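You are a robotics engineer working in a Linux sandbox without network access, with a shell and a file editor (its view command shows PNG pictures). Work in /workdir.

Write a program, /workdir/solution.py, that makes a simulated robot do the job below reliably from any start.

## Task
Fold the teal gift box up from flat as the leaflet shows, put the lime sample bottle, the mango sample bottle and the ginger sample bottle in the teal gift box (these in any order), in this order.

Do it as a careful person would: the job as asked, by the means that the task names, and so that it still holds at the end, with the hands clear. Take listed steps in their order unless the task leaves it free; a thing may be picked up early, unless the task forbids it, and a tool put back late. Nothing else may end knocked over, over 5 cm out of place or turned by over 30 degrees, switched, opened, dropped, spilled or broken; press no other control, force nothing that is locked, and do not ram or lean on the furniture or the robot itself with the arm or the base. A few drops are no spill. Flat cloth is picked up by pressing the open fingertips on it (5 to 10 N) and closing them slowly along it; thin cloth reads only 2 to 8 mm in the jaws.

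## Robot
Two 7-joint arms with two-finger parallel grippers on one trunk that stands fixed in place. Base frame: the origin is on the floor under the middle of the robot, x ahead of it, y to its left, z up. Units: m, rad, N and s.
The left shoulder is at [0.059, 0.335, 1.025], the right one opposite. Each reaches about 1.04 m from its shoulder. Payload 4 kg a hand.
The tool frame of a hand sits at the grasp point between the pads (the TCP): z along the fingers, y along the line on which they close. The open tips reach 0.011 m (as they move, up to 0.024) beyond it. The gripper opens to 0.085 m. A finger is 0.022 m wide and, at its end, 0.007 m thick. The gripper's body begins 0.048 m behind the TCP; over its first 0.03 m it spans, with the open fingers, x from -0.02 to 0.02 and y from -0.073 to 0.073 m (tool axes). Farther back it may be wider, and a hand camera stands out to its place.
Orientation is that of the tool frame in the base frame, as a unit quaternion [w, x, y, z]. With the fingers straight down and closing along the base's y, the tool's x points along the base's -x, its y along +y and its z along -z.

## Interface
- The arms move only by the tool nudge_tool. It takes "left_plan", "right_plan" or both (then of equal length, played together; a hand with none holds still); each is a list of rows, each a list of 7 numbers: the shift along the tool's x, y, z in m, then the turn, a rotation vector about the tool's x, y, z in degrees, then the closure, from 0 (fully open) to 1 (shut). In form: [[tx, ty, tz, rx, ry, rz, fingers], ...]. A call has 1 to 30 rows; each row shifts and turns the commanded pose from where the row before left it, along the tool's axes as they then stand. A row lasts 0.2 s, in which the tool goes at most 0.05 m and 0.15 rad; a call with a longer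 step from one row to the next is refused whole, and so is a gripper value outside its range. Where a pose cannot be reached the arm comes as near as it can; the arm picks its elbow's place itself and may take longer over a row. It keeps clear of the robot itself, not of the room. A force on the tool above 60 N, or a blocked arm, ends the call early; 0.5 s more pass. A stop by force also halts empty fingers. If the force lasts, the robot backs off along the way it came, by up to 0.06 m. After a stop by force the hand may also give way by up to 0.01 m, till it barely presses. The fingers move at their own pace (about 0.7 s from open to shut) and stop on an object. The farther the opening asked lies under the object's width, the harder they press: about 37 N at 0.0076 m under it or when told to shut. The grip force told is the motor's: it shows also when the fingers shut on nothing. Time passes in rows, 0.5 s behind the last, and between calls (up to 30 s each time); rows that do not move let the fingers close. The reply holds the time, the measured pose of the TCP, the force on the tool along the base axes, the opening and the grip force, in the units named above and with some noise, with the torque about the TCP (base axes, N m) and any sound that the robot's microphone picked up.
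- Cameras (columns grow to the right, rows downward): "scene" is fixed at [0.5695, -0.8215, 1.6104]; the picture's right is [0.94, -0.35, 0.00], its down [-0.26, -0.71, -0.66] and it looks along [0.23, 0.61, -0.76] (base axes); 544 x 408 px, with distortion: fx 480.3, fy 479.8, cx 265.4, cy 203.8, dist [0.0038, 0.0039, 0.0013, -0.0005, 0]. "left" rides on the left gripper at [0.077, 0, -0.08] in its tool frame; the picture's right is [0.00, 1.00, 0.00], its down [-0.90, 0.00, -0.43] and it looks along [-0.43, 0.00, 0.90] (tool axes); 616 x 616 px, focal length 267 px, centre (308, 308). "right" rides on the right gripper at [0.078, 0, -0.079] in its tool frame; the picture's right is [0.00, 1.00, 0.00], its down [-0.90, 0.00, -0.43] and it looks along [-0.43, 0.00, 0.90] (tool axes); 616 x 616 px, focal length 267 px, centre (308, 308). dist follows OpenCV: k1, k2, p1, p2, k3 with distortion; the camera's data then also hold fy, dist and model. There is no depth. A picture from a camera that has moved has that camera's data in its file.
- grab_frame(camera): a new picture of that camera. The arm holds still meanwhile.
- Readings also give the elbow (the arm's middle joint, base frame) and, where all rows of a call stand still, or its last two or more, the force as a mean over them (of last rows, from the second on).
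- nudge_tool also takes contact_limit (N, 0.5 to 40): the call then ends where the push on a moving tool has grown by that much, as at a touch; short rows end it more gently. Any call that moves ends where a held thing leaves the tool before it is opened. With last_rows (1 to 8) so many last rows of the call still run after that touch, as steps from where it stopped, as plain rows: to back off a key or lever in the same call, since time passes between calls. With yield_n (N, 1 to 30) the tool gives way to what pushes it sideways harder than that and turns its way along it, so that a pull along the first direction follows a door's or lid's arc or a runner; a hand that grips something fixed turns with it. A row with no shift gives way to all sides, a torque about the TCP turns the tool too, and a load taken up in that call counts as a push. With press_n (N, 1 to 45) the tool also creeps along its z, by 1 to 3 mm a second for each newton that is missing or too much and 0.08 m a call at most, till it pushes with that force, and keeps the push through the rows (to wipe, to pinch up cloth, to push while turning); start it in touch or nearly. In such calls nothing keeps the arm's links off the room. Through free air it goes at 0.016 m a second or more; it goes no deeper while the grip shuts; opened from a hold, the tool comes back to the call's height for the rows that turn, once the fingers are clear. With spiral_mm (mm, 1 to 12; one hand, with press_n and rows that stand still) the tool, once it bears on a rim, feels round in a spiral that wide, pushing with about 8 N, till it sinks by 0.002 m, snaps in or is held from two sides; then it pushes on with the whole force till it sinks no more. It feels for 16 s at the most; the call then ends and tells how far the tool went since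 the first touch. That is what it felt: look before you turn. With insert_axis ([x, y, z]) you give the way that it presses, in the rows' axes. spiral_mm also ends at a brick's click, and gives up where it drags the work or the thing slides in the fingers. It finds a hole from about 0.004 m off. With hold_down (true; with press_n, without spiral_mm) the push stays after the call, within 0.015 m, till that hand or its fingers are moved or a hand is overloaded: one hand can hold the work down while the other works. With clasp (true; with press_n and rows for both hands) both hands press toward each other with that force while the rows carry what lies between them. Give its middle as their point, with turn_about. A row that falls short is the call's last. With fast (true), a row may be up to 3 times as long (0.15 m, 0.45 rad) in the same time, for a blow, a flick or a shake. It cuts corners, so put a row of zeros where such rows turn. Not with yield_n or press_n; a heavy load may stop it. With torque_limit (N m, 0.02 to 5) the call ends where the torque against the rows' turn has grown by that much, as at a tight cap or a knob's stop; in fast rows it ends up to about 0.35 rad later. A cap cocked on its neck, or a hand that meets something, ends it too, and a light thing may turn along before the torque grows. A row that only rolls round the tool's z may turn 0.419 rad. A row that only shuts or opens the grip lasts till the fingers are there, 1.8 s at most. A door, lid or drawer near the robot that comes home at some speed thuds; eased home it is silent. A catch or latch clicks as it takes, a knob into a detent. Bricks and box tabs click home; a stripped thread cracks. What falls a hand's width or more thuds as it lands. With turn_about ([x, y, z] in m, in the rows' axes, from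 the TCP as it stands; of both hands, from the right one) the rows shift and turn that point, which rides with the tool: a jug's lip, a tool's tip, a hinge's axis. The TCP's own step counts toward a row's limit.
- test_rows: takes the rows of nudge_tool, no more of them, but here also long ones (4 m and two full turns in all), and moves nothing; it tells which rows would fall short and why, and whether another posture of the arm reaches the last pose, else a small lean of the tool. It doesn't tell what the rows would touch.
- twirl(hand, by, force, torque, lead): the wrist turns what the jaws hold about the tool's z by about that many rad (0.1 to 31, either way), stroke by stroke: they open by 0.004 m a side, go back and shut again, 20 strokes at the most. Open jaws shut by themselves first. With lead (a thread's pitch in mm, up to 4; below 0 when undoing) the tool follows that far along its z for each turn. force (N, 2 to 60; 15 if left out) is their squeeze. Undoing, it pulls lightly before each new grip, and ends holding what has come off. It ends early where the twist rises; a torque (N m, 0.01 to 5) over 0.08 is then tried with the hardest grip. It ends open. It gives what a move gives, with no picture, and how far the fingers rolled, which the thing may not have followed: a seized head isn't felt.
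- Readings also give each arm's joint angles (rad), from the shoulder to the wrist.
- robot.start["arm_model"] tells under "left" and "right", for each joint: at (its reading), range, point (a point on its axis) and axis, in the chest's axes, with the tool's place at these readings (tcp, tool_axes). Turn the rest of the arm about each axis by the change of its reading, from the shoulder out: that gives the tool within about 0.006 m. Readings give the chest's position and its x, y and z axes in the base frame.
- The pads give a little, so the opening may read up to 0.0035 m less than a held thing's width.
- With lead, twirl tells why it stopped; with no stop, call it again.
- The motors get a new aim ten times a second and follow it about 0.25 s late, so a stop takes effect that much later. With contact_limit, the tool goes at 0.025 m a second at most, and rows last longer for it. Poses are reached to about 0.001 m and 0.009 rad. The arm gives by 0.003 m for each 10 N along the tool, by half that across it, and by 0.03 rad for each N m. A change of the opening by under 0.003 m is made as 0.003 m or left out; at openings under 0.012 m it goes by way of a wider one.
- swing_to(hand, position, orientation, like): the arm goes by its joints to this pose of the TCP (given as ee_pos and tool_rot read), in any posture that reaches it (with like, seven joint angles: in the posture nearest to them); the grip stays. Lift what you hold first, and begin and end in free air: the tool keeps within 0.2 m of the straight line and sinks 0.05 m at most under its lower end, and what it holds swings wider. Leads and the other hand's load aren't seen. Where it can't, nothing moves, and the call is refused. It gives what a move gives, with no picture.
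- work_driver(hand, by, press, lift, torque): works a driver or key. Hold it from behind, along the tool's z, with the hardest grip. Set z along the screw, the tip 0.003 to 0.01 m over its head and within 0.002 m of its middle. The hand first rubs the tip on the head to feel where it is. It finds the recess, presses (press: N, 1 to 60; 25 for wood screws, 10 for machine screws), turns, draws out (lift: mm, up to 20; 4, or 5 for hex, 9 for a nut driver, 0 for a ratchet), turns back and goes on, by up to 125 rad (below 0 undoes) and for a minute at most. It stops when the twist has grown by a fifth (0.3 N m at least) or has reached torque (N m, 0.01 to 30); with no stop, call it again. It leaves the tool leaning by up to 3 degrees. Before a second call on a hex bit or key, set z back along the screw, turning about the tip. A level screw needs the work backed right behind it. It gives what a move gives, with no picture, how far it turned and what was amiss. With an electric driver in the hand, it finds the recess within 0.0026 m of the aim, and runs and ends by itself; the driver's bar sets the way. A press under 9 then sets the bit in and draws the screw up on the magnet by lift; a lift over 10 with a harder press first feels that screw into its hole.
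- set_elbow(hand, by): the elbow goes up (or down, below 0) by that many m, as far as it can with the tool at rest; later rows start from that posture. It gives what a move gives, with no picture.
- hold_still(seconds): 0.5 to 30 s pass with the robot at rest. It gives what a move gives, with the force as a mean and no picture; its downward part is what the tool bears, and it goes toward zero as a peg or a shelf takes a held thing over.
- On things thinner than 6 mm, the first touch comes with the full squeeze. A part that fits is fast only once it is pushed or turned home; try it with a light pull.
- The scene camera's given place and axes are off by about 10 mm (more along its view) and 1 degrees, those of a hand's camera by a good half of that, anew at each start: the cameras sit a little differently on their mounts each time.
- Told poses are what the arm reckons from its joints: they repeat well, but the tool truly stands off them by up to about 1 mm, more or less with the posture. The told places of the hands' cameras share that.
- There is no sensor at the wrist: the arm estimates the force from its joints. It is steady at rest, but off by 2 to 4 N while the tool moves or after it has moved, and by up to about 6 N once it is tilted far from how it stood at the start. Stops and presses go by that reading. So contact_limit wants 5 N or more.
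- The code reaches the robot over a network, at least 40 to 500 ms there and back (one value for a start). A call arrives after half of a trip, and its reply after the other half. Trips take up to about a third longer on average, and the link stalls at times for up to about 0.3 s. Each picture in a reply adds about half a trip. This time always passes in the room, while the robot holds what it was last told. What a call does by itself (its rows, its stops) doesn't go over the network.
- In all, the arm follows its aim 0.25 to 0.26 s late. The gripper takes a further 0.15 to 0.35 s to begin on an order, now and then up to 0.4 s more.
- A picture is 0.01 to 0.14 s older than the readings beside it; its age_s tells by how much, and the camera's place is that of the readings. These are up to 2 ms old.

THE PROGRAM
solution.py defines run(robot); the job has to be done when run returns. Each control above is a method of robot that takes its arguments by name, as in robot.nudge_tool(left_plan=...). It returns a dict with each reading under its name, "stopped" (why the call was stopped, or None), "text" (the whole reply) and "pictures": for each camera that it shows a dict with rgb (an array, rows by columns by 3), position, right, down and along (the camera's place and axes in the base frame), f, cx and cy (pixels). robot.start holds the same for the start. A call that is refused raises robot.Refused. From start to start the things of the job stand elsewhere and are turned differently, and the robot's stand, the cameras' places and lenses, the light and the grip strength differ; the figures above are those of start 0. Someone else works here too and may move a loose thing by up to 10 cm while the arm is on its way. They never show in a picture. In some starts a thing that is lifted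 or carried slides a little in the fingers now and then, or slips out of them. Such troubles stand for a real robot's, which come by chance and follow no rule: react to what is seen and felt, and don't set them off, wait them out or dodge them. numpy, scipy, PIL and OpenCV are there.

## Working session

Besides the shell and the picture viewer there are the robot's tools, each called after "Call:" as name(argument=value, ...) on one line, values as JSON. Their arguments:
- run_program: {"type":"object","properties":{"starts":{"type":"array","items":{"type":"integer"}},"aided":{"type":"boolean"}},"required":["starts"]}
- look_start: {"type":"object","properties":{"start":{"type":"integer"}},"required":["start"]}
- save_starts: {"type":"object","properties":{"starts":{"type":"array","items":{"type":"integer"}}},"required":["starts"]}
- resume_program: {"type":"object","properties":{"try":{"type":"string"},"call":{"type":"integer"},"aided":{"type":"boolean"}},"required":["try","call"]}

Start 0 reads:
time_s: 0.0
left_ee_pos: [0.5041, 0.2029, 1.0458]
left_tool_rot: [0.0, 0.0, 1.0, 0.0]
left_force: [0.0, 0.0, 0.0]
left_torque: [0.0, 0.0, 0.0]
left_gripper_width: 0.0851
left_grip_force: 0.2
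left_joint angles: [-0.166, 0.463, -0.707, 1.375, 0.298, 1.412, 2.606]
left_elbow: [0.2401, 0.367, 1.4031]
right_ee_pos: [0.4922, -0.2307, 1.037]
right_tool_rot: [0.001, 0.001, 1.0, 0.0]
right_force: [0.0, 0.0, 0.0]
right_torque: [0.0, 0.0, 0.0]
right_gripper_width: 0.0851
right_grip_force: 0.1
right_joint angles: [-0.36, 0.482, -0.922, 1.457, 0.386, 1.391, 2.566]
right_elbow: [0.235, -0.405, 1.4001]
chest position: [0.0001, 0.0001, 1.0248]
chest axes: [[1.0, -0.0004, 0.0], [0.0004, 1.0, 0.0], [0.0, 0.0, 1.0]]
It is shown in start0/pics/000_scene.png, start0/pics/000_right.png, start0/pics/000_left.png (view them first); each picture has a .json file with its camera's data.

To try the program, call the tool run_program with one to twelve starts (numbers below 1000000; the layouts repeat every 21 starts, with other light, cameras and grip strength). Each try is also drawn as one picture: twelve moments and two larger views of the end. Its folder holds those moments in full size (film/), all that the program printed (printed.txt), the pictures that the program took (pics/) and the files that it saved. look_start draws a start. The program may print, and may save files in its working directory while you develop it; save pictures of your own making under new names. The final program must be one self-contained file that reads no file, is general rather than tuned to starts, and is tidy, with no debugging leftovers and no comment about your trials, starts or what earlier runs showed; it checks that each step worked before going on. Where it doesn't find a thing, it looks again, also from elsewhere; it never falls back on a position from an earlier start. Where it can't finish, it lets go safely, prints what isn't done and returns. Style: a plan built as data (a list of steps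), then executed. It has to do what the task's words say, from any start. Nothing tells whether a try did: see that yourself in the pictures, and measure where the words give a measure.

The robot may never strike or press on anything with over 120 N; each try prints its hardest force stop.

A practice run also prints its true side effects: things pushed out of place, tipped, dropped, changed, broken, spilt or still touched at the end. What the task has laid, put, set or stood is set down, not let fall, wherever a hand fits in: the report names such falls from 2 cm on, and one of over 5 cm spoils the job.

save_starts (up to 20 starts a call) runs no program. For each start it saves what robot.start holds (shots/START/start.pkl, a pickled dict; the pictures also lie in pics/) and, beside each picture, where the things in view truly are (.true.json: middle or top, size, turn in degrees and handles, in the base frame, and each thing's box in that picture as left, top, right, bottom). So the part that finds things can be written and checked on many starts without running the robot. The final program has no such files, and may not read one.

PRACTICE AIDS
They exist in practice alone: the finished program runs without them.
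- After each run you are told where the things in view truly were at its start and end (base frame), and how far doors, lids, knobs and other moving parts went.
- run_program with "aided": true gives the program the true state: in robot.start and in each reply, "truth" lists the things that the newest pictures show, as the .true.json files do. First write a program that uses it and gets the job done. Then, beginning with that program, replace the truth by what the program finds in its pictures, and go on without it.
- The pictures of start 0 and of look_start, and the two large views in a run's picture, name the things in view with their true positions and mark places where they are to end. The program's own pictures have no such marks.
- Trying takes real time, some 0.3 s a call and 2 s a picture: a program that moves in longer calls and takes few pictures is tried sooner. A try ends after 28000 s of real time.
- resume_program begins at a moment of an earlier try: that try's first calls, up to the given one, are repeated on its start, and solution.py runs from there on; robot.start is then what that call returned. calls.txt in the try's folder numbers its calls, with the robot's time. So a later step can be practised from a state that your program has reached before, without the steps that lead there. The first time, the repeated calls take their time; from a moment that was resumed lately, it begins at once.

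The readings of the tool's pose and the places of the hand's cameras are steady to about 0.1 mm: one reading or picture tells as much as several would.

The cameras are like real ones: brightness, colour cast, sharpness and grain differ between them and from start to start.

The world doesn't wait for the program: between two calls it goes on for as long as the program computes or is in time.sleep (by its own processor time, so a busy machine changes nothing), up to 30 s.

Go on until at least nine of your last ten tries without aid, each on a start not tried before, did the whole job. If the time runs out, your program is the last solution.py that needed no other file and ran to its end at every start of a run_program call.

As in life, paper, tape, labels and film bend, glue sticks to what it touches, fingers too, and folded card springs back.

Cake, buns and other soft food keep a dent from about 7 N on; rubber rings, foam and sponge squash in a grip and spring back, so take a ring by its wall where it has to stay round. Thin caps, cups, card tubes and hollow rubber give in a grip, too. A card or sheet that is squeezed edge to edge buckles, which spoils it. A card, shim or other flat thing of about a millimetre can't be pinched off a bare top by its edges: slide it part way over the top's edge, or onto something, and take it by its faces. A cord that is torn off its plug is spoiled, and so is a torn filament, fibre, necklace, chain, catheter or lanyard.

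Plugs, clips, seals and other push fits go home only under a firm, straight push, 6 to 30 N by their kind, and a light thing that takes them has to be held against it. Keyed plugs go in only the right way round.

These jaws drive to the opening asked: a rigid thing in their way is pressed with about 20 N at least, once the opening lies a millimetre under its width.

```bash
cd /workdir; ls -laR . | head -50; cat start0/pics/*.json; nproc; free -g; python3 -c "import numpy, scipy, cv2, PIL; print(numpy.__version__, scipy.__version__, cv2.__version__, PIL.__version__)"; python3 --version
```

```text
.:
total 16
drwxr-xr-x  4 agent agent 4096 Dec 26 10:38 .
drwxr-xr-x 22 root  root  4096 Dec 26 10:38 ..
drwxr-xr-x  2 agent agent 4096 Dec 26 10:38 pics
drwxr-xr-x  3 agent agent 4096 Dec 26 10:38 start0

./pics:
total 8
drwxr-xr-x 2 agent agent 4096 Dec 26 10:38 .
drwxr-xr-x 4 agent agent 4096 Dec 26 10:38 ..

./start0:
total 12
drwxr-xr-x 3 agent agent 4096 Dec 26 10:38 .
drwxr-xr-x 4 agent agent 4096 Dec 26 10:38 ..
drwxr-xr-x 2 agent agent 4096 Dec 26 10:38 pics

./start0/pics:
total 1192
drwxr-xr-x 2 agent agent   4096 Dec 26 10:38 .
drwxr-xr-x 3 agent agent   4096 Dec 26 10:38 ..
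-rw-r--r-- 1 agent agent    195 Jan  1  1970 000_left.json
-rw-r--r-- 1 agent agent 431144 Jan  1  1970 000_left.png
-rw-r--r-- 1 agent agent    192 Jan  1  1970 000_right.json
-rw-r--r-- 1 agent agent 452420 Jan  1  1970 000_right.png
-rw-r--r-- 1 agent agent    276 Jan  1  1970 000_scene.json
-rw-r--r-- 1 agent agent 309506 Jan  1  1970 000_scene.png
{"position": [0.4274, 0.2034, 1.1262], "right": [0.0001, 1.0, 0.0002], "down": [0.9028, -0.0002, 0.4299], "along": [0.4299, 0.0002, -0.9028], "f": 267.4, "cx": 308.0, "cy": 308.0, "age_s": 0.024}{"position": [0.4133, -0.2304, 1.116], "right": [0.001, 1.0, 0.0007], "down": [0.9023, -0.0012, 0.431], "along": [0.431, 0.0002, -0.9023], "f": 267.4, "cx": 308.0, "cy": 308.0, "age_s": 0.054}{"position": [0.5695, -0.8215, 1.6104], "right": [0.9369, -0.3496, 0.0], "down": [-0.2641, -0.7077, -0.6553], "along": [0.2291, 0.614, -0.7554], "f": 480.3, "cx": 265.4, "cy": 203.8, "fy": 479.8, "dist": [0.0038, 0.0039, 0.0013, -0.0005, 0], "model": "radial", "age_s": 0.042}2
               total        used        free      shared  buff/cache   available
Mem:               3           0           3           0           0           3
Swap:              0           0           0
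2.3.5 1.16.1 4.12.0 12.3.0
Python 3.13.15
```

View /workdir/start0/pics/000_scene.png

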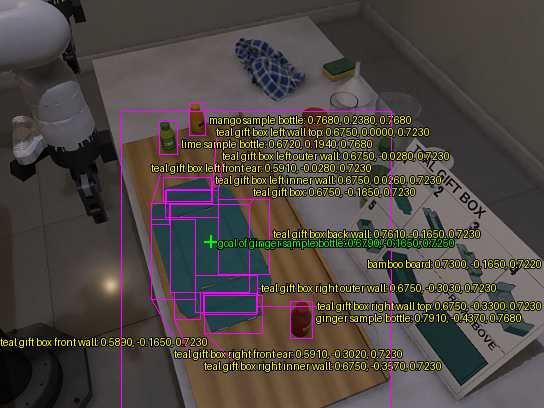

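View /workdir/start0/pics/000_right.png

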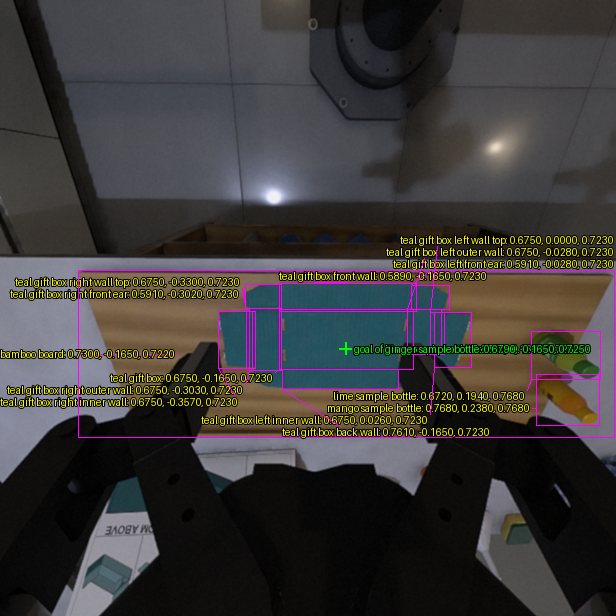

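View /workdir/start0/pics/000_left.png

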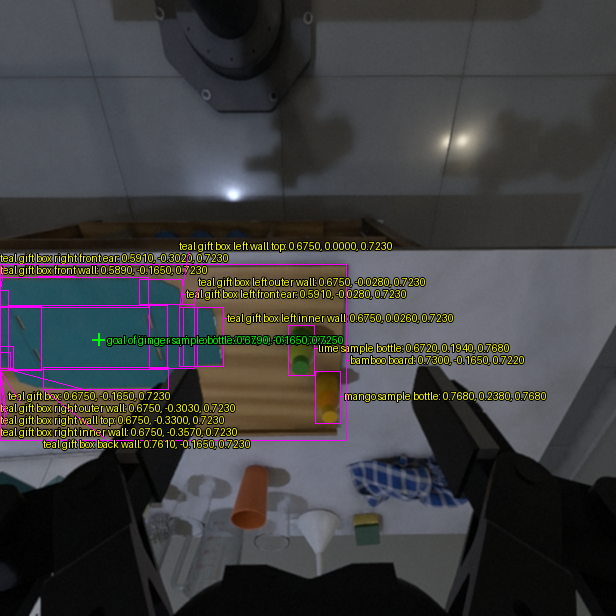

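Call:
save_starts(starts=[0,1,2,3,4,5,6,7,8,9,10,11,12,13,14,15,16,17,18,19])

```text
shots/0: start.pkl, pics/000_scene.true.json, pics/000_right.true.json, pics/000_left.true.json
shots/1: start.pkl, pics/000_scene.true.json, pics/000_right.true.json, pics/000_left.true.json
shots/2: start.pkl, pics/000_scene.true.json, pics/000_right.true.json, pics/000_left.true.json
shots/3: start.pkl, pics/000_scene.true.json, pics/000_right.true.json, pics/000_left.true.json
shots/4: start.pkl, pics/000_scene.true.json, pics/000_right.true.json, pics/000_left.true.json
shots/5: start.pkl, pics/000_scene.true.json, pics/000_right.true.json, pics/000_left.true.json
shots/6: start.pkl, pics/000_scene.true.json, pics/000_right.true.json, pics/000_left.true.json
shots/7: start.pkl, pics/000_scene.true.json, pics/000_right.true.json, pics/000_left.true.json
shots/8: start.pkl, pics/000_scene.true.json, pics/000_right.true.json, pics/000_left.true.json
shots/9: start.pkl, pics/000_scene.true.json, pics/000_right.true.json, pics/000_left.true.json
shots/10: start.pkl, pics/000_scene.true.json, pics/000_right.true.json, pics/000_left.true.json
shots/11: start.pkl, pics/000_scene.true.json, pics/000_right.true.json, pics/000_left.true.json
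shots/12: start.pkl, pics/000_scene.true.json, pics/000_right.true.json, pics/000_left.true.json
shots/13: start.pkl, pics/000_scene.true.json, pics/000_right.true.json, pics/000_left.true.json
shots/14: start.pkl, pics/000_scene.true.json, pics/000_right.true.json, pics/000_left.true.json
shots/15: start.pkl, pics/000_scene.true.json, pics/000_right.true.json, pics/000_left.true.json
shots/16: start.pkl, pics/000_scene.true.json, pics/000_right.true.json, pics/000_left.true.json
shots/17: start.pkl, pics/000_scene.true.json, pics/000_right.true.json, pics/000_left.true.json
shots/18: start.pkl, pics/000_scene.true.json, pics/000_right.true.json, pics/000_left.true.json
shots/19: start.pkl, pics/000_scene.true.json, pics/000_right.true.json, pics/000_left.true.json
```

```bash
cd /workdir; ls -R shots | head -30; cat shots/0/pics/*scene*.true.json
```

```text
shots:
0
1
10
11
12
13
14
15
16
17
18
19
2
3
4
5
6
7
8
9

shots/0:
pics
start.pkl

shots/0/pics:
000_left.json
000_left.png
000_left.true.json
{"time_s": 0.0, "things": [{"name": "teal gift box", "centre": [0.675, -0.165, 0.723], "size": [0.226, 0.123, 0.003], "yaw": -90.0, "tilt": 0, "foot_top_z": [0.722, 0.725], "box": [170, 204, 249, 292]}, {"name": "lime sample bottle", "centre": [0.672, 0.194, 0.768], "size": [0.04, 0.04, 0.092], "yaw": -5.0, "tilt": 0, "foot_top_z": [0.722, 0.814], "box": [159, 121, 177, 154]}, {"name": "teal gift box inside", "top": [0.679, -0.165, 0.725], "size": [0.182, 0.096], "yaw": -90.0}, {"name": "mango sample bottle", "centre": [0.768, 0.238, 0.768], "size": [0.04, 0.04, 0.092], "yaw": 52.0, "tilt": 0, "foot_top_z": [0.722, 0.814], "box": [189, 103, 205, 135]}, {"name": "ginger sample bottle", "centre": [0.791, -0.437, 0.768], "size": [0.04, 0.04, 0.092], "yaw": 42.0, "tilt": 0, "foot_top_z":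 [0.722, 0.814], "box": [290, 301, 312, 338]}, {"name": "teal gift box front wall", "centre": [0.589, -0.165, 0.723], "moves": "turns", "axis": [0.0, 1.0, 0.0], "pivot": [0.613, -0.165, 0.723], "now": 0.0, "shut_open": [90.0, 0.0], "box": [151, 219, 195, 299]}, {"name": "teal gift box right front ear", "centre": [0.591, -0.302, 0.723], "handles": [[0.595, -0.325, 0.723]], "moves": "turns", "axis": [-1.0, 0.0, 0.0], "pivot": [0.589, -0.275, 0.723], "now": 0.0, "shut_open": [90.0, 0.0], "box": [174, 292, 200, 319]}, {"name": "teal gift box right outer wall", "centre": [0.675, -0.303, 0.723], "moves": "turns", "axis": [-1.0, 0.0, 0.0], "pivot": [0.675, -0.279, 0.723], "now": 0.0, "shut_open": [90.0, 0.0], "box": [195, 275, 257, 312]}, {"name": "teal gift box right wall top", "centre": [0.675, -0.33, 0.723], "moves": "turns", "axis": [-1.0, 0.0, 0.0], "pivot": [0.675, -0.327, 0.723], "now": 0.0, "shut_open": [90.0, 0.0], "box": [203, 293, 256, 314]}, {"name": "teal gift box right inner wall", "centre": [0.675, -0.357, 0.723], "handles": [[0.675, -0.373, 0.723]], "moves": "turns", "axis": [-1.0, 0.0, 0.0], "pivot": [0.675, -0.333, 0.723], "now": 0.0, "shut_open": [90.0, 0.0], "box": [204, 295, 262, 333]}, {"name": "teal gift box left front ear", "centre": [0.591, -0.028, 0.723], "handles": [[0.595, -0.006, 0.723]], "moves": "turns", "axis": [1.0, 0.0, 0.0], "pivot": [0.589, -0.055, 0.723], "now": 0.0, "shut_open": [90.0, 0.0], "box": [151, 203, 169, 224]}, {"name": "teal gift box left inner wall", "centre": [0.675, 0.026, 0.723], "handles": [[0.675, 0.042, 0.723]], "moves": "turns", "axis": [1.0, 0.0, 0.0], "pivot": [0.675, 0.003, 0.723], "now": 0.0, "shut_open": [90.0, 0.0], "box": [163, 177, 211, 201]}, {"name": "bamboo board", "centre": [0.73, -0.165, 0.722], "size": [0.86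, 0.36, 0.024], "yaw": -90.0, "tilt": 0, "foot_top_z": [0.71, 0.734], "box": [121, 111, 391, 416]}, {"name": "teal gift box left outer wall", "centre": [0.675, -0.028, 0.723], "moves": "turns", "axis": [1.0, 0.0, 0.0], "pivot": [0.675, -0.052, 0.723], "now": 0.0, "shut_open": [90.0, 0.0], "box": [165, 190, 218, 217]}, {"name": "teal gift box left wall top", "centre": [0.675, 0.0, 0.723], "moves": "turns", "axis": [1.0, 0.0, 0.0], "pivot": [0.675, -0.004, 0.723], "now": 0.0, "shut_open": [90.0, 0.0], "box": [166, 189, 212, 203]}, {"name": "teal gift box back wall", "centre": [0.761, -0.165, 0.723], "moves": "turns", "axis": [0.0, -1.0, 0.0], "pivot": [0.736, -0.165, 0.723], "now": 0.0, "shut_open": [90.0, 0.0], "box": [218, 199, 269, 274]}]}
```

```bash
cd /workdir; cat > tt.py <<'E'
import json,glob,sys
for s in range(20):
    T={}
    for f in glob.glob(f'shots/{s}/pics/*.true.json'):
        for t in json.load(open(f))['things']: T[t['name']]=t
    print('==',s)
    for n,t in T.items():
        if 'moves' in t: continue
        print('  ',n,t.get('centre',t.get('top')),t['size'],t['yaw'],t.get('foot_top_z'))
    print('  ',[n.replace('teal gift box ','') for n,t in T.items() if 'moves' in t])
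E
python3 tt.py
python3 - <<'E'
import pickle,numpy as np
d=pickle.load(open('/workdir/shots/0/start.pkl','rb'))
for k,v in d.items():
    if k=='pictures':
        for c,p in v.items(): print(c,{a:(b if a!='rgb' else b.shape) for a,b in p.items()})
    else: print(k,repr(v))
E
```

```text
== 0
   teal gift box [0.675, -0.165, 0.723] [0.226, 0.123, 0.003] -90.0 [0.722, 0.725]
   lime sample bottle [0.672, 0.194, 0.768] [0.04, 0.04, 0.092] -5.0 [0.722, 0.814]
   teal gift box inside [0.679, -0.165, 0.725] [0.182, 0.096] -90.0 None
   mango sample bottle [0.768, 0.238, 0.768] [0.04, 0.04, 0.092] 52.0 [0.722, 0.814]
   ginger sample bottle [0.791, -0.437, 0.768] [0.04, 0.04, 0.092] 42.0 [0.722, 0.814]
   bamboo board [0.73, -0.165, 0.722] [0.86, 0.36, 0.024] -90.0 [0.71, 0.734]
   ['front wall', 'right front ear', 'right outer wall', 'right wall top', 'right inner wall', 'left front ear', 'left inner wall', 'left outer wall', 'left wall top', 'back wall']
== 1
   teal gift box [0.671, -0.133, 0.723] [0.226, 0.123, 0.003] -90.0 [0.722, 0.725]
   lime sample bottle [0.774, 0.28, 0.768] [0.04, 0.04, 0.092] 123.0 [0.722, 0.814]
   teal gift box inside [0.675, -0.133, 0.725] [0.182, 0.096] -90.0 None
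   mango sample bottle [0.743, 0.159, 0.768] [0.04, 0.04, 0.092] -130.0 [0.722, 0.814]
   ginger sample bottle [0.841, -0.279, 0.768] [0.04, 0.04, 0.092] 41.0 [0.722, 0.814]
   ['left front ear', 'left inner wall', 'left wall top', 'left outer wall', 'right front ear', 'front wall', 'left back ear', 'right outer wall', 'right wall top', 'right inner wall', 'right back ear']
== 2
   teal gift box [0.675, -0.115, 0.723] [0.226, 0.123, 0.003] -90.0 [0.722, 0.725]
   lime sample bottle [0.875, 0.041, 0.768] [0.04, 0.04, 0.092] 162.0 [0.722, 0.814]
   teal gift box inside [0.679, -0.115, 0.725] [0.182, 0.096] -90.0 None
   mango sample bottle [0.746, 0.303, 0.768] [0.04, 0.04, 0.092] 174.0 [0.722, 0.814]
   ginger sample bottle [0.833, -0.127, 0.768] [0.04, 0.04, 0.092] 151.0 [0.722, 0.814]
   bamboo board [0.73, -0.115, 0.722] [0.86, 0.36, 0.024] -90.0 [0.71, 0.734]
   ['right front ear', 'front wall', 'right outer wall', 'right wall top', 'right inner wall', 'left front ear', 'left inner wall', 'left wall top', 'right back ear', 'back wall']
== 3
   teal gift box [0.678, -0.05, 0.723] [0.226, 0.123, 0.003] -90.0 [0.722, 0.725]
   lime sample bottle [0.655, 0.287, 0.768] [0.04, 0.04, 0.092] -9.0 [0.722, 0.814]
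   teal gift box inside [0.682, -0.05, 0.725] [0.182, 0.096] -90.0 None
   mango sample bottle [0.824, 0.232, 0.768] [0.04, 0.04, 0.092] 136.0 [0.722, 0.814]
   ginger sample bottle [0.875, -0.075, 0.768] [0.04, 0.04, 0.092] 170.0 [0.722, 0.814]
   bamboo board [0.733, -0.05, 0.722] [0.86, 0.36, 0.024] -90.0 [0.71, 0.734]
   ['right front ear', 'front wall', 'right outer wall', 'left inner wall', 'right wall top', 'left front ear', 'right inner wall', 'left wall top', 'left outer wall', 'right back ear']
== 4
   teal gift box [0.675, -0.165, 0.723] [0.226, 0.123, 0.003] -90.0 [0.722, 0.725]
   lime sample bottle [0.669, 0.147, 0.768] [0.04, 0.04, 0.092] -22.0 [0.722, 0.814]
   teal gift box inside [0.679, -0.165, 0.725] [0.182, 0.096] -90.0 None
   mango sample bottle [0.744, 0.252, 0.768] [0.04, 0.04, 0.092] -24.0 [0.722, 0.814]
   ginger sample bottle [0.875, -0.425, 0.768] [0.04, 0.04, 0.092] -124.0 [0.722, 0.814]
   ['left front ear', 'left inner wall', 'left wall top', 'right front ear', 'left outer wall', 'front wall', 'right outer wall', 'right wall top', 'right inner wall', 'left back ear', 'right back ear']
== 5
   teal gift box [0.675, -0.215, 0.723] [0.226, 0.123, 0.003] -90.0 [0.722, 0.725]
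   lime sample bottle [0.87, -0.119, 0.768] [0.04, 0.04, 0.092] -158.0 [0.722, 0.814]
   teal gift box inside [0.679, -0.215, 0.725] [0.182, 0.096] -90.0 None
   mango sample bottle [0.825, 0.01, 0.768] [0.04, 0.04, 0.092] -64.0 [0.722, 0.814]
   ginger sample bottle [0.727, -0.469, 0.768] [0.04, 0.04, 0.092] 63.0 [0.722, 0.814]
   ['left front ear', 'right front ear', 'left inner wall', 'left wall top', 'left outer wall', 'right inner wall', 'right wall top', 'right outer wall', 'front wall', 'left back ear', 'right back ear']
== 6
   teal gift box [0.675, -0.065, 0.723] [0.226, 0.123, 0.003] -90.0 [0.722, 0.725]
   lime sample bottle [0.762, 0.337, 0.768] [0.04, 0.04, 0.092] 84.0 [0.722, 0.814]
   teal gift box inside [0.679, -0.065, 0.725] [0.182, 0.096] -90.0 None
   mango sample bottle [0.709, 0.225, 0.768] [0.04, 0.04, 0.092] 1.0 [0.722, 0.814]
   ginger sample bottle [0.839, -0.35, 0.768] [0.04, 0.04, 0.092] -153.0 [0.722, 0.814]
   ['right front ear', 'left front ear', 'left inner wall', 'right wall top', 'right inner wall', 'right outer wall', 'front wall', 'left wall top', 'left outer wall', 'right back ear', 'left back ear']
== 7
   teal gift box [0.675, -0.115, 0.723] [0.226, 0.123, 0.003] -90.0 [0.722, 0.725]
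   lime sample bottle [0.707, 0.209, 0.768] [0.04, 0.04, 0.092] -161.0 [0.722, 0.814]
   teal gift box inside [0.679, -0.115, 0.725] [0.182, 0.096] -90.0 None
   mango sample bottle [0.819, 0.063, 0.768] [0.04, 0.04, 0.092] 104.0 [0.722, 0.814]
   ginger sample bottle [0.862, -0.255, 0.768] [0.04, 0.04, 0.092] -35.0 [0.722, 0.814]
   ['right front ear', 'left front ear', 'right inner wall', 'right wall top', 'right outer wall', 'left inner wall', 'left wall top', 'left outer wall', 'front wall', 'right back ear', 'left back ear']
== 8
   teal gift box [0.679, -0.114, 0.723] [0.226, 0.123, 0.003] -89.0 [0.722, 0.725]
   lime sample bottle [0.649, 0.139, 0.768] [0.04, 0.04, 0.092] 148.0 [0.722, 0.814]
   teal gift box inside [0.683, -0.114, 0.725] [0.182, 0.096] -89.0 None
   mango sample bottle [0.846, 0.19, 0.768] [0.04, 0.04, 0.092] -154.0 [0.722, 0.814]
   ginger sample bottle [0.831, -0.114, 0.768] [0.04, 0.04, 0.092] 77.0 [0.722, 0.814]
   bamboo board [0.734, -0.114, 0.722] [0.86, 0.36, 0.024] -89.0 [0.71, 0.734]
   ['right front ear', 'front wall', 'right outer wall', 'right wall top', 'right inner wall', 'left front ear', 'right back ear', 'left inner wall', 'back wall', 'left outer wall']
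== 9
   teal gift box [0.675, -0.115, 0.723] [0.226, 0.123, 0.003] -90.0 [0.722, 0.725]
   lime sample bottle [0.812, 0.28, 0.768] [0.04, 0.04, 0.092] 12.0 [0.722, 0.814]
   teal gift box inside [0.679, -0.115, 0.725] [0.182, 0.096] -90.0 None
   mango sample bottle [0.742, 0.258, 0.768] [0.04, 0.04, 0.092] 84.0 [0.722, 0.814]
   ginger sample bottle [0.816, -0.371, 0.768] [0.04, 0.04, 0.092] -14.0 [0.722, 0.814]
   bamboo board [0.73, -0.115, 0.722] [0.86, 0.36, 0.024] -90.0 [0.71, 0.734]
   ['right front ear', 'front wall', 'right outer wall', 'right wall top', 'right inner wall', 'left front ear', 'left inner wall', 'left wall top', 'right back ear', 'back wall']
== 10
   teal gift box [0.675, -0.106, 0.723] [0.226, 0.123, 0.003] -90.0 [0.722, 0.725]
   lime sample bottle [0.656, 0.191, 0.768] [0.04, 0.04, 0.092] 148.0 [0.722, 0.814]
   teal gift box inside [0.679, -0.106, 0.725] [0.182, 0.096] -90.0 None
   mango sample bottle [0.856, 0.162, 0.768] [0.04, 0.04, 0.092] 174.0 [0.722, 0.814]
   ginger sample bottle [0.815, -0.307, 0.768] [0.04, 0.04, 0.092] -176.0 [0.722, 0.814]
   ['left front ear', 'left inner wall', 'left wall top', 'right front ear', 'left outer wall', 'front wall', 'right outer wall', 'right wall top', 'right inner wall', 'left back ear', 'right back ear']
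== 11
   teal gift box [0.675, -0.065, 0.723] [0.226, 0.123, 0.003] -90.0 [0.722, 0.725]
   lime sample bottle [0.709, 0.19, 0.768] [0.04, 0.04, 0.092] -65.0 [0.722, 0.814]
   teal gift box inside [0.679, -0.065, 0.725] [0.182, 0.096] -90.0 None
   mango sample bottle [0.872, 0.054, 0.768] [0.04, 0.04, 0.092] 175.0 [0.722, 0.814]
   ginger sample bottle [0.856, -0.286, 0.768] [0.04, 0.04, 0.092] 15.0 [0.722, 0.814]
   ['left front ear', 'left inner wall', 'left wall top', 'right front ear', 'left outer wall', 'front wall', 'right inner wall', 'right wall top', 'right outer wall', 'left back ear', 'right back ear']
== 12
   teal gift box [0.674, -0.1, 0.723] [0.226, 0.123, 0.003] -90.0 [0.722, 0.725]
   lime sample bottle [0.878, 0.012, 0.768] [0.04, 0.04, 0.092] 122.0 [0.722, 0.814]
   teal gift box inside [0.678, -0.1, 0.725] [0.182, 0.096] -90.0 None
   mango sample bottle [0.861, 0.13, 0.768] [0.04, 0.04, 0.092] -177.0 [0.722, 0.814]
   ginger sample bottle [0.781, -0.353, 0.768] [0.04, 0.04, 0.092] 154.0 [0.722, 0.814]
   ['right front ear', 'left front ear', 'right wall top', 'front wall', 'right outer wall', 'right inner wall', 'left inner wall', 'left wall top', 'left outer wall', 'right back ear', 'left back ear']
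== 13
   teal gift box [0.678, -0.122, 0.723] [0.226, 0.123, 0.003] -90.0 [0.722, 0.725]
   lime sample bottle [0.731, 0.123, 0.768] [0.04, 0.04, 0.092] -89.0 [0.722, 0.814]
   teal gift box inside [0.682, -0.122, 0.725] [0.182, 0.096] -90.0 None
   mango sample bottle [0.721, 0.268, 0.768] [0.04, 0.04, 0.092] -150.0 [0.722, 0.814]
   ginger sample bottle [0.852, -0.251, 0.768] [0.04, 0.04, 0.092] 80.0 [0.722, 0.814]
   bamboo board [0.733, -0.121, 0.722] [0.86, 0.36, 0.024] -90.0 [0.71, 0.734]
   ['right front ear', 'right wall top', 'right outer wall', 'right inner wall', 'front wall', 'right back ear', 'back wall', 'left front ear', 'left outer wall', 'left wall top']
== 14
   teal gift box [0.675, -0.165, 0.723] [0.226, 0.123, 0.003] -90.0 [0.722, 0.725]
   lime sample bottle [0.738, 0.211, 0.768] [0.04, 0.04, 0.092] -76.0 [0.722, 0.814]
   teal gift box inside [0.679, -0.165, 0.725] [0.182, 0.096] -90.0 None
   mango sample bottle [0.736, 0.122, 0.768] [0.04, 0.04, 0.092] -81.0 [0.722, 0.814]
   ginger sample bottle [0.779, -0.41, 0.768] [0.04, 0.04, 0.092] -58.0 [0.722, 0.814]
   ['right front ear', 'left inner wall', 'left front ear', 'front wall', 'left wall top', 'right outer wall', 'right wall top', 'left outer wall', 'right inner wall', 'left back ear', 'right back ear']
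== 15
   teal gift box [0.675, -0.065, 0.723] [0.226, 0.123, 0.003] -90.0 [0.722, 0.725]
   lime sample bottle [0.716, 0.297, 0.768] [0.04, 0.04, 0.092] -74.0 [0.722, 0.814]
   teal gift box inside [0.679, -0.065, 0.725] [0.182, 0.096] -90.0 None
   mango sample bottle [0.791, 0.17, 0.768] [0.04, 0.04, 0.092] -61.0 [0.722, 0.814]
   ginger sample bottle [0.781, -0.441, 0.768] [0.04, 0.04, 0.092] 17.0 [0.722, 0.814]
   bamboo board [0.73, -0.065, 0.722] [0.86, 0.36, 0.024] -90.0 [0.71, 0.734]
   ['right front ear', 'right wall top', 'right outer wall', 'front wall', 'right inner wall', 'right back ear', 'back wall', 'left front ear']
== 16
   teal gift box [0.675, -0.115, 0.723] [0.226, 0.123, 0.003] -90.0 [0.722, 0.725]
   lime sample bottle [0.868, 0.144, 0.768] [0.04, 0.04, 0.092] -76.0 [0.722, 0.814]
   teal gift box inside [0.679, -0.115, 0.725] [0.182, 0.096] -90.0 None
   mango sample bottle [0.775, 0.265, 0.768] [0.04, 0.04, 0.092] -123.0 [0.722, 0.814]
   ginger sample bottle [0.858, -0.2, 0.768] [0.04, 0.04, 0.092] 26.0 [0.722, 0.814]
   ['left front ear', 'right front ear', 'left inner wall', 'left wall top', 'front wall', 'left outer wall', 'right outer wall', 'right wall top', 'right inner wall', 'left back ear', 'right back ear']
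== 17
   teal gift box [0.68, -0.07, 0.723] [0.226, 0.123, 0.003] -90.0 [0.722, 0.725]
   lime sample bottle [0.762, 0.296, 0.768] [0.04, 0.04, 0.092] -30.0 [0.722, 0.814]
   teal gift box inside [0.684, -0.07, 0.725] [0.182, 0.096] -90.0 None
   mango sample bottle [0.747, 0.221, 0.768] [0.04, 0.04, 0.092] -78.0 [0.722, 0.814]
   ginger sample bottle [0.864, -0.281, 0.768] [0.04, 0.04, 0.092] 10.0 [0.722, 0.814]
   bamboo board [0.735, -0.07, 0.722] [0.86, 0.36, 0.024] -90.0 [0.71, 0.734]
   ['right front ear', 'front wall', 'right outer wall', 'right wall top', 'right inner wall', 'right back ear', 'left front ear', 'back wall', 'left outer wall', 'left wall top']
== 18
   teal gift box [0.675, -0.165, 0.723] [0.226, 0.123, 0.003] -90.0 [0.722, 0.725]
   lime sample bottle [0.676, 0.15, 0.768] [0.04, 0.04, 0.092] -176.0 [0.722, 0.814]
   teal gift box inside [0.679, -0.165, 0.725] [0.182, 0.096] -90.0 None
   mango sample bottle [0.764, 0.203, 0.768] [0.04, 0.04, 0.092] -167.0 [0.722, 0.814]
   ginger sample bottle [0.821, -0.384, 0.768] [0.04, 0.04, 0.092] -38.0 [0.722, 0.814]
   bamboo board [0.73, -0.165, 0.722] [0.86, 0.36, 0.024] -90.0 [0.71, 0.734]
   ['front wall', 'right front ear', 'right outer wall', 'right wall top', 'right inner wall', 'left front ear', 'left inner wall', 'left outer wall', 'back wall', 'left wall top']
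== 19
   teal gift box [0.675, -0.115, 0.723] [0.226, 0.123, 0.003] -90.0 [0.722, 0.725]
   lime sample bottle [0.689, 0.287, 0.768] [0.04, 0.04, 0.092] -93.0 [0.722, 0.814]
   teal gift box inside [0.679, -0.115, 0.725] [0.182, 0.096] -90.0 None
   mango sample bottle [0.751, 0.166, 0.768] [0.04, 0.04, 0.092] -32.0 [0.722, 0.814]
   ginger sample bottle [0.879, -0.385, 0.768] [0.04, 0.04, 0.092] 101.0 [0.722, 0.814]
   ['left front ear', 'left inner wall', 'left wall top', 'left outer wall', 'right front ear', 'front wall', 'left back ear', 'right outer wall', 'right wall top', 'right inner wall', 'right back ear']
stopped None
text 'time_s: 0.0\nleft_ee_pos: [0.5041, 0.2029, 1.0458]\nleft_tool_rot: [0.0, 0.0, 1.0, 0.0]\nleft_force: [0.0, 0.0, 0.0]\nleft_torque: [0.0, 0.0, 0.0]\nleft_gripper_width: 0.0851\nleft_grip_force: 0.2\nleft_joint angles: [-0.166, 0.463, -0.707, 1.375, 0.298, 1.412, 2.606]\nleft_elbow: [0.2401, 0.367, 1.4031]\nright_ee_pos: [0.4922, -0.2307, 1.037]\nright_tool_rot: [0.001, 0.001, 1.0, 0.0]\nright_force: [0.0, 0.0, 0.0]\nright_torque: [0.0, 0.0, 0.0]\nright_gripper_width: 0.0851\nright_grip_force: 0.1\nright_joint angles: [-0.36, 0.482, -0.922, 1.457, 0.386, 1.391, 2.566]\nright_elbow: [0.235, -0.405, 1.4001]\nchest position: [0.0001, 0.0001, 1.0248]\nchest axes: [[1.0, -0.0004, 0.0], [0.0004, 1.0, 0.0], [0.0, 0.0, 1.0]]'
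time_s 0.0
left_ee_pos [0.5041, 0.2029, 1.0458]
left_tool_rot [0.0, 0.0, 1.0, 0.0]
left_force [0.0, 0.0, 0.0]
left_torque [0.0, 0.0, 0.0]
left_gripper_width 0.0851
left_grip_force 0.2
left_joint angles [-0.166, 0.463, -0.707, 1.375, 0.298, 1.412, 2.606]
left_elbow [0.2401, 0.367, 1.4031]
right_ee_pos [0.4922, -0.2307, 1.037]
right_tool_rot [0.001, 0.001, 1.0, 0.0]
right_force [0.0, 0.0, 0.0]
right_torque [0.0, 0.0, 0.0]
right_gripper_width 0.0851
right_grip_force 0.1
right_joint angles [-0.36, 0.482, -0.922, 1.457, 0.386, 1.391, 2.566]
right_elbow [0.235, -0.405, 1.4001]
chest position [0.0001, 0.0001, 1.0248]
chest axes [[1.0, -0.0004, 0.0], [0.0004, 1.0, 0.0], [0.0, 0.0, 1.0]]
scene {'position': array([ 0.5695, -0.8215,  1.6104]), 'right': array([ 0.9369, -0.3496,  0.    ]), 'down': array([-0.2641, -0.7077, -0.6553]), 'along': array([ 0.2291,  0.614 , -0.7554]), 'f': 480.3, 'cx': 265.4, 'cy': 203.8, 'fy': 479.8, 'dist': array([ 0.0038,  0.0039,  0.0013, -0.0005,  0.    ]), 'model': 'radial', 'age_s': 0.042, 'rgb': (408, 544, 3)}
right {'position': array([ 0.4133, -0.2304,  1.116 ]), 'right': array([1.e-03, 1.e+00, 7.e-04]), 'down': array([ 0.9023, -0.0012,  0.431 ]), 'along': array([ 4.310e-01,  2.000e-04, -9.023e-01]), 'f': 267.4, 'cx': 308.0, 'cy': 308.0, 'age_s': 0.054, 'rgb': (616, 616, 3)}
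left {'position': array([0.4274, 0.2034, 1.1262]), 'right': array([1.e-04, 1.e+00, 2.e-04]), 'down': array([ 9.028e-01, -2.000e-04,  4.299e-01]), 'along': array([ 4.299e-01,  2.000e-04, -9.028e-01]), 'f': 267.4, 'cx': 308.0, 'cy': 308.0, 'age_s': 0.024, 'rgb': (616, 616, 3)}
arm_model {'left': {'at': [-0.16546, 0.46181, -0.70668, 1.37549, 0.29758, 1.4111, 2.60595], 'range': [[-3.05433, 3.05433], [-2.19911, 2.19911], [-3.05433, 3.05433], [0.03491, 2.53073], [-3.05433, 3.05433], [-2.04204, 2.04204], [-3.05433, 3.05433]], 'point': [[0.06, 0.33, -0.1284], [0.0591, 0.3353, 0.0], [0.1505, 0.357, 0.1883], [0.2401, 0.3671, 0.3785], [0.4142, 0.2566, 0.3473], [0.5041, 0.2031, 0.3305], [0.504, 0.203, 0.163]], 'axis': [[0.0, 0.0, -1.0], [-0.1647, 0.9863, 0.0], [0.4394, 0.0734, 0.8953], [0.4481, 0.8459, -0.2893], [0.849, -0.504, -0.1587], [0.5105, 0.8599, 0.0002], [0.0004, 0.0, -1.0]], 'slides': [False, False, False, False, False, False, False], 'tcp': [0.5041, 0.203, 0.021], 'tool_axes': [[-1.0, 0.0002, -0.0004], [0.0002, 1.0, 0.0], [0.0004, 0.0, -1.0]]}, 'right': {'at': [-0.35971, 0.48189, -0.92223, 1.457, 0.38502, 1.39103, 2.56494], 'range': [[-3.05433, 3.05433], [-2.19911, 2.19911], [-3.05433, 3.05433], [0.03491, 2.53073], [-3.05433, 3.05433], [-2.04204, 2.04204], [-3.05433, 3.05433]], 'point': [[0.06, -0.33, -0.1284], [0.0581, -0.335, 0.0], [0.1471, -0.3753, 0.1864], [0.2355, -0.4044, 0.3752], [0.4048, -0.2876, 0.3406], [0.4921, -0.2308, 0.3218], [0.4923, -0.2305, 0.1543]], 'axis': [[0.0, 0.0, 1.0], [0.3519, 0.936, 0.0], [-0.4338, 0.1631, -0.8861], [-0.4484, 0.8139, 0.3693], [-0.8257, -0.5355, 0.1775], [-0.5441, 0.839, -0.0003], [-0.0013, -0.0005, 1.0]], 'slides': [False, False, False, False, False, False, False], 'tcp': [0.4924, -0.2305, 0.0123], 'tool_axes': [[-1.0, 0.0013, -0.0013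], [0.0013, 1.0, 0.0005], [0.0013, 0.0005, -1.0]]}}
```

```bash
cd /workdir; mkdir -p v; python3 - <<'E'
from PIL import Image
im=Image.open('shots/0/pics/000_scene.png').resize((1632,1224),Image.LANCZOS); im.save('v/a.png')
W=Image.new('RGB',(544*4,408*3))
for s in range(12):
    W.paste(Image.open(f'shots/{s}/pics/000_scene.png'),((s%4)*544,(s//4)*408))
W.save('v/b.png')
W=Image.new('RGB',(544*4,408*2))
for s in range(8):
    W.paste(Image.open(f'shots/{s+12}/pics/000_scene.png'),((s%4)*544,(s//4)*408))
W.save('v/c.png')
E
```

```text
(no output)
```

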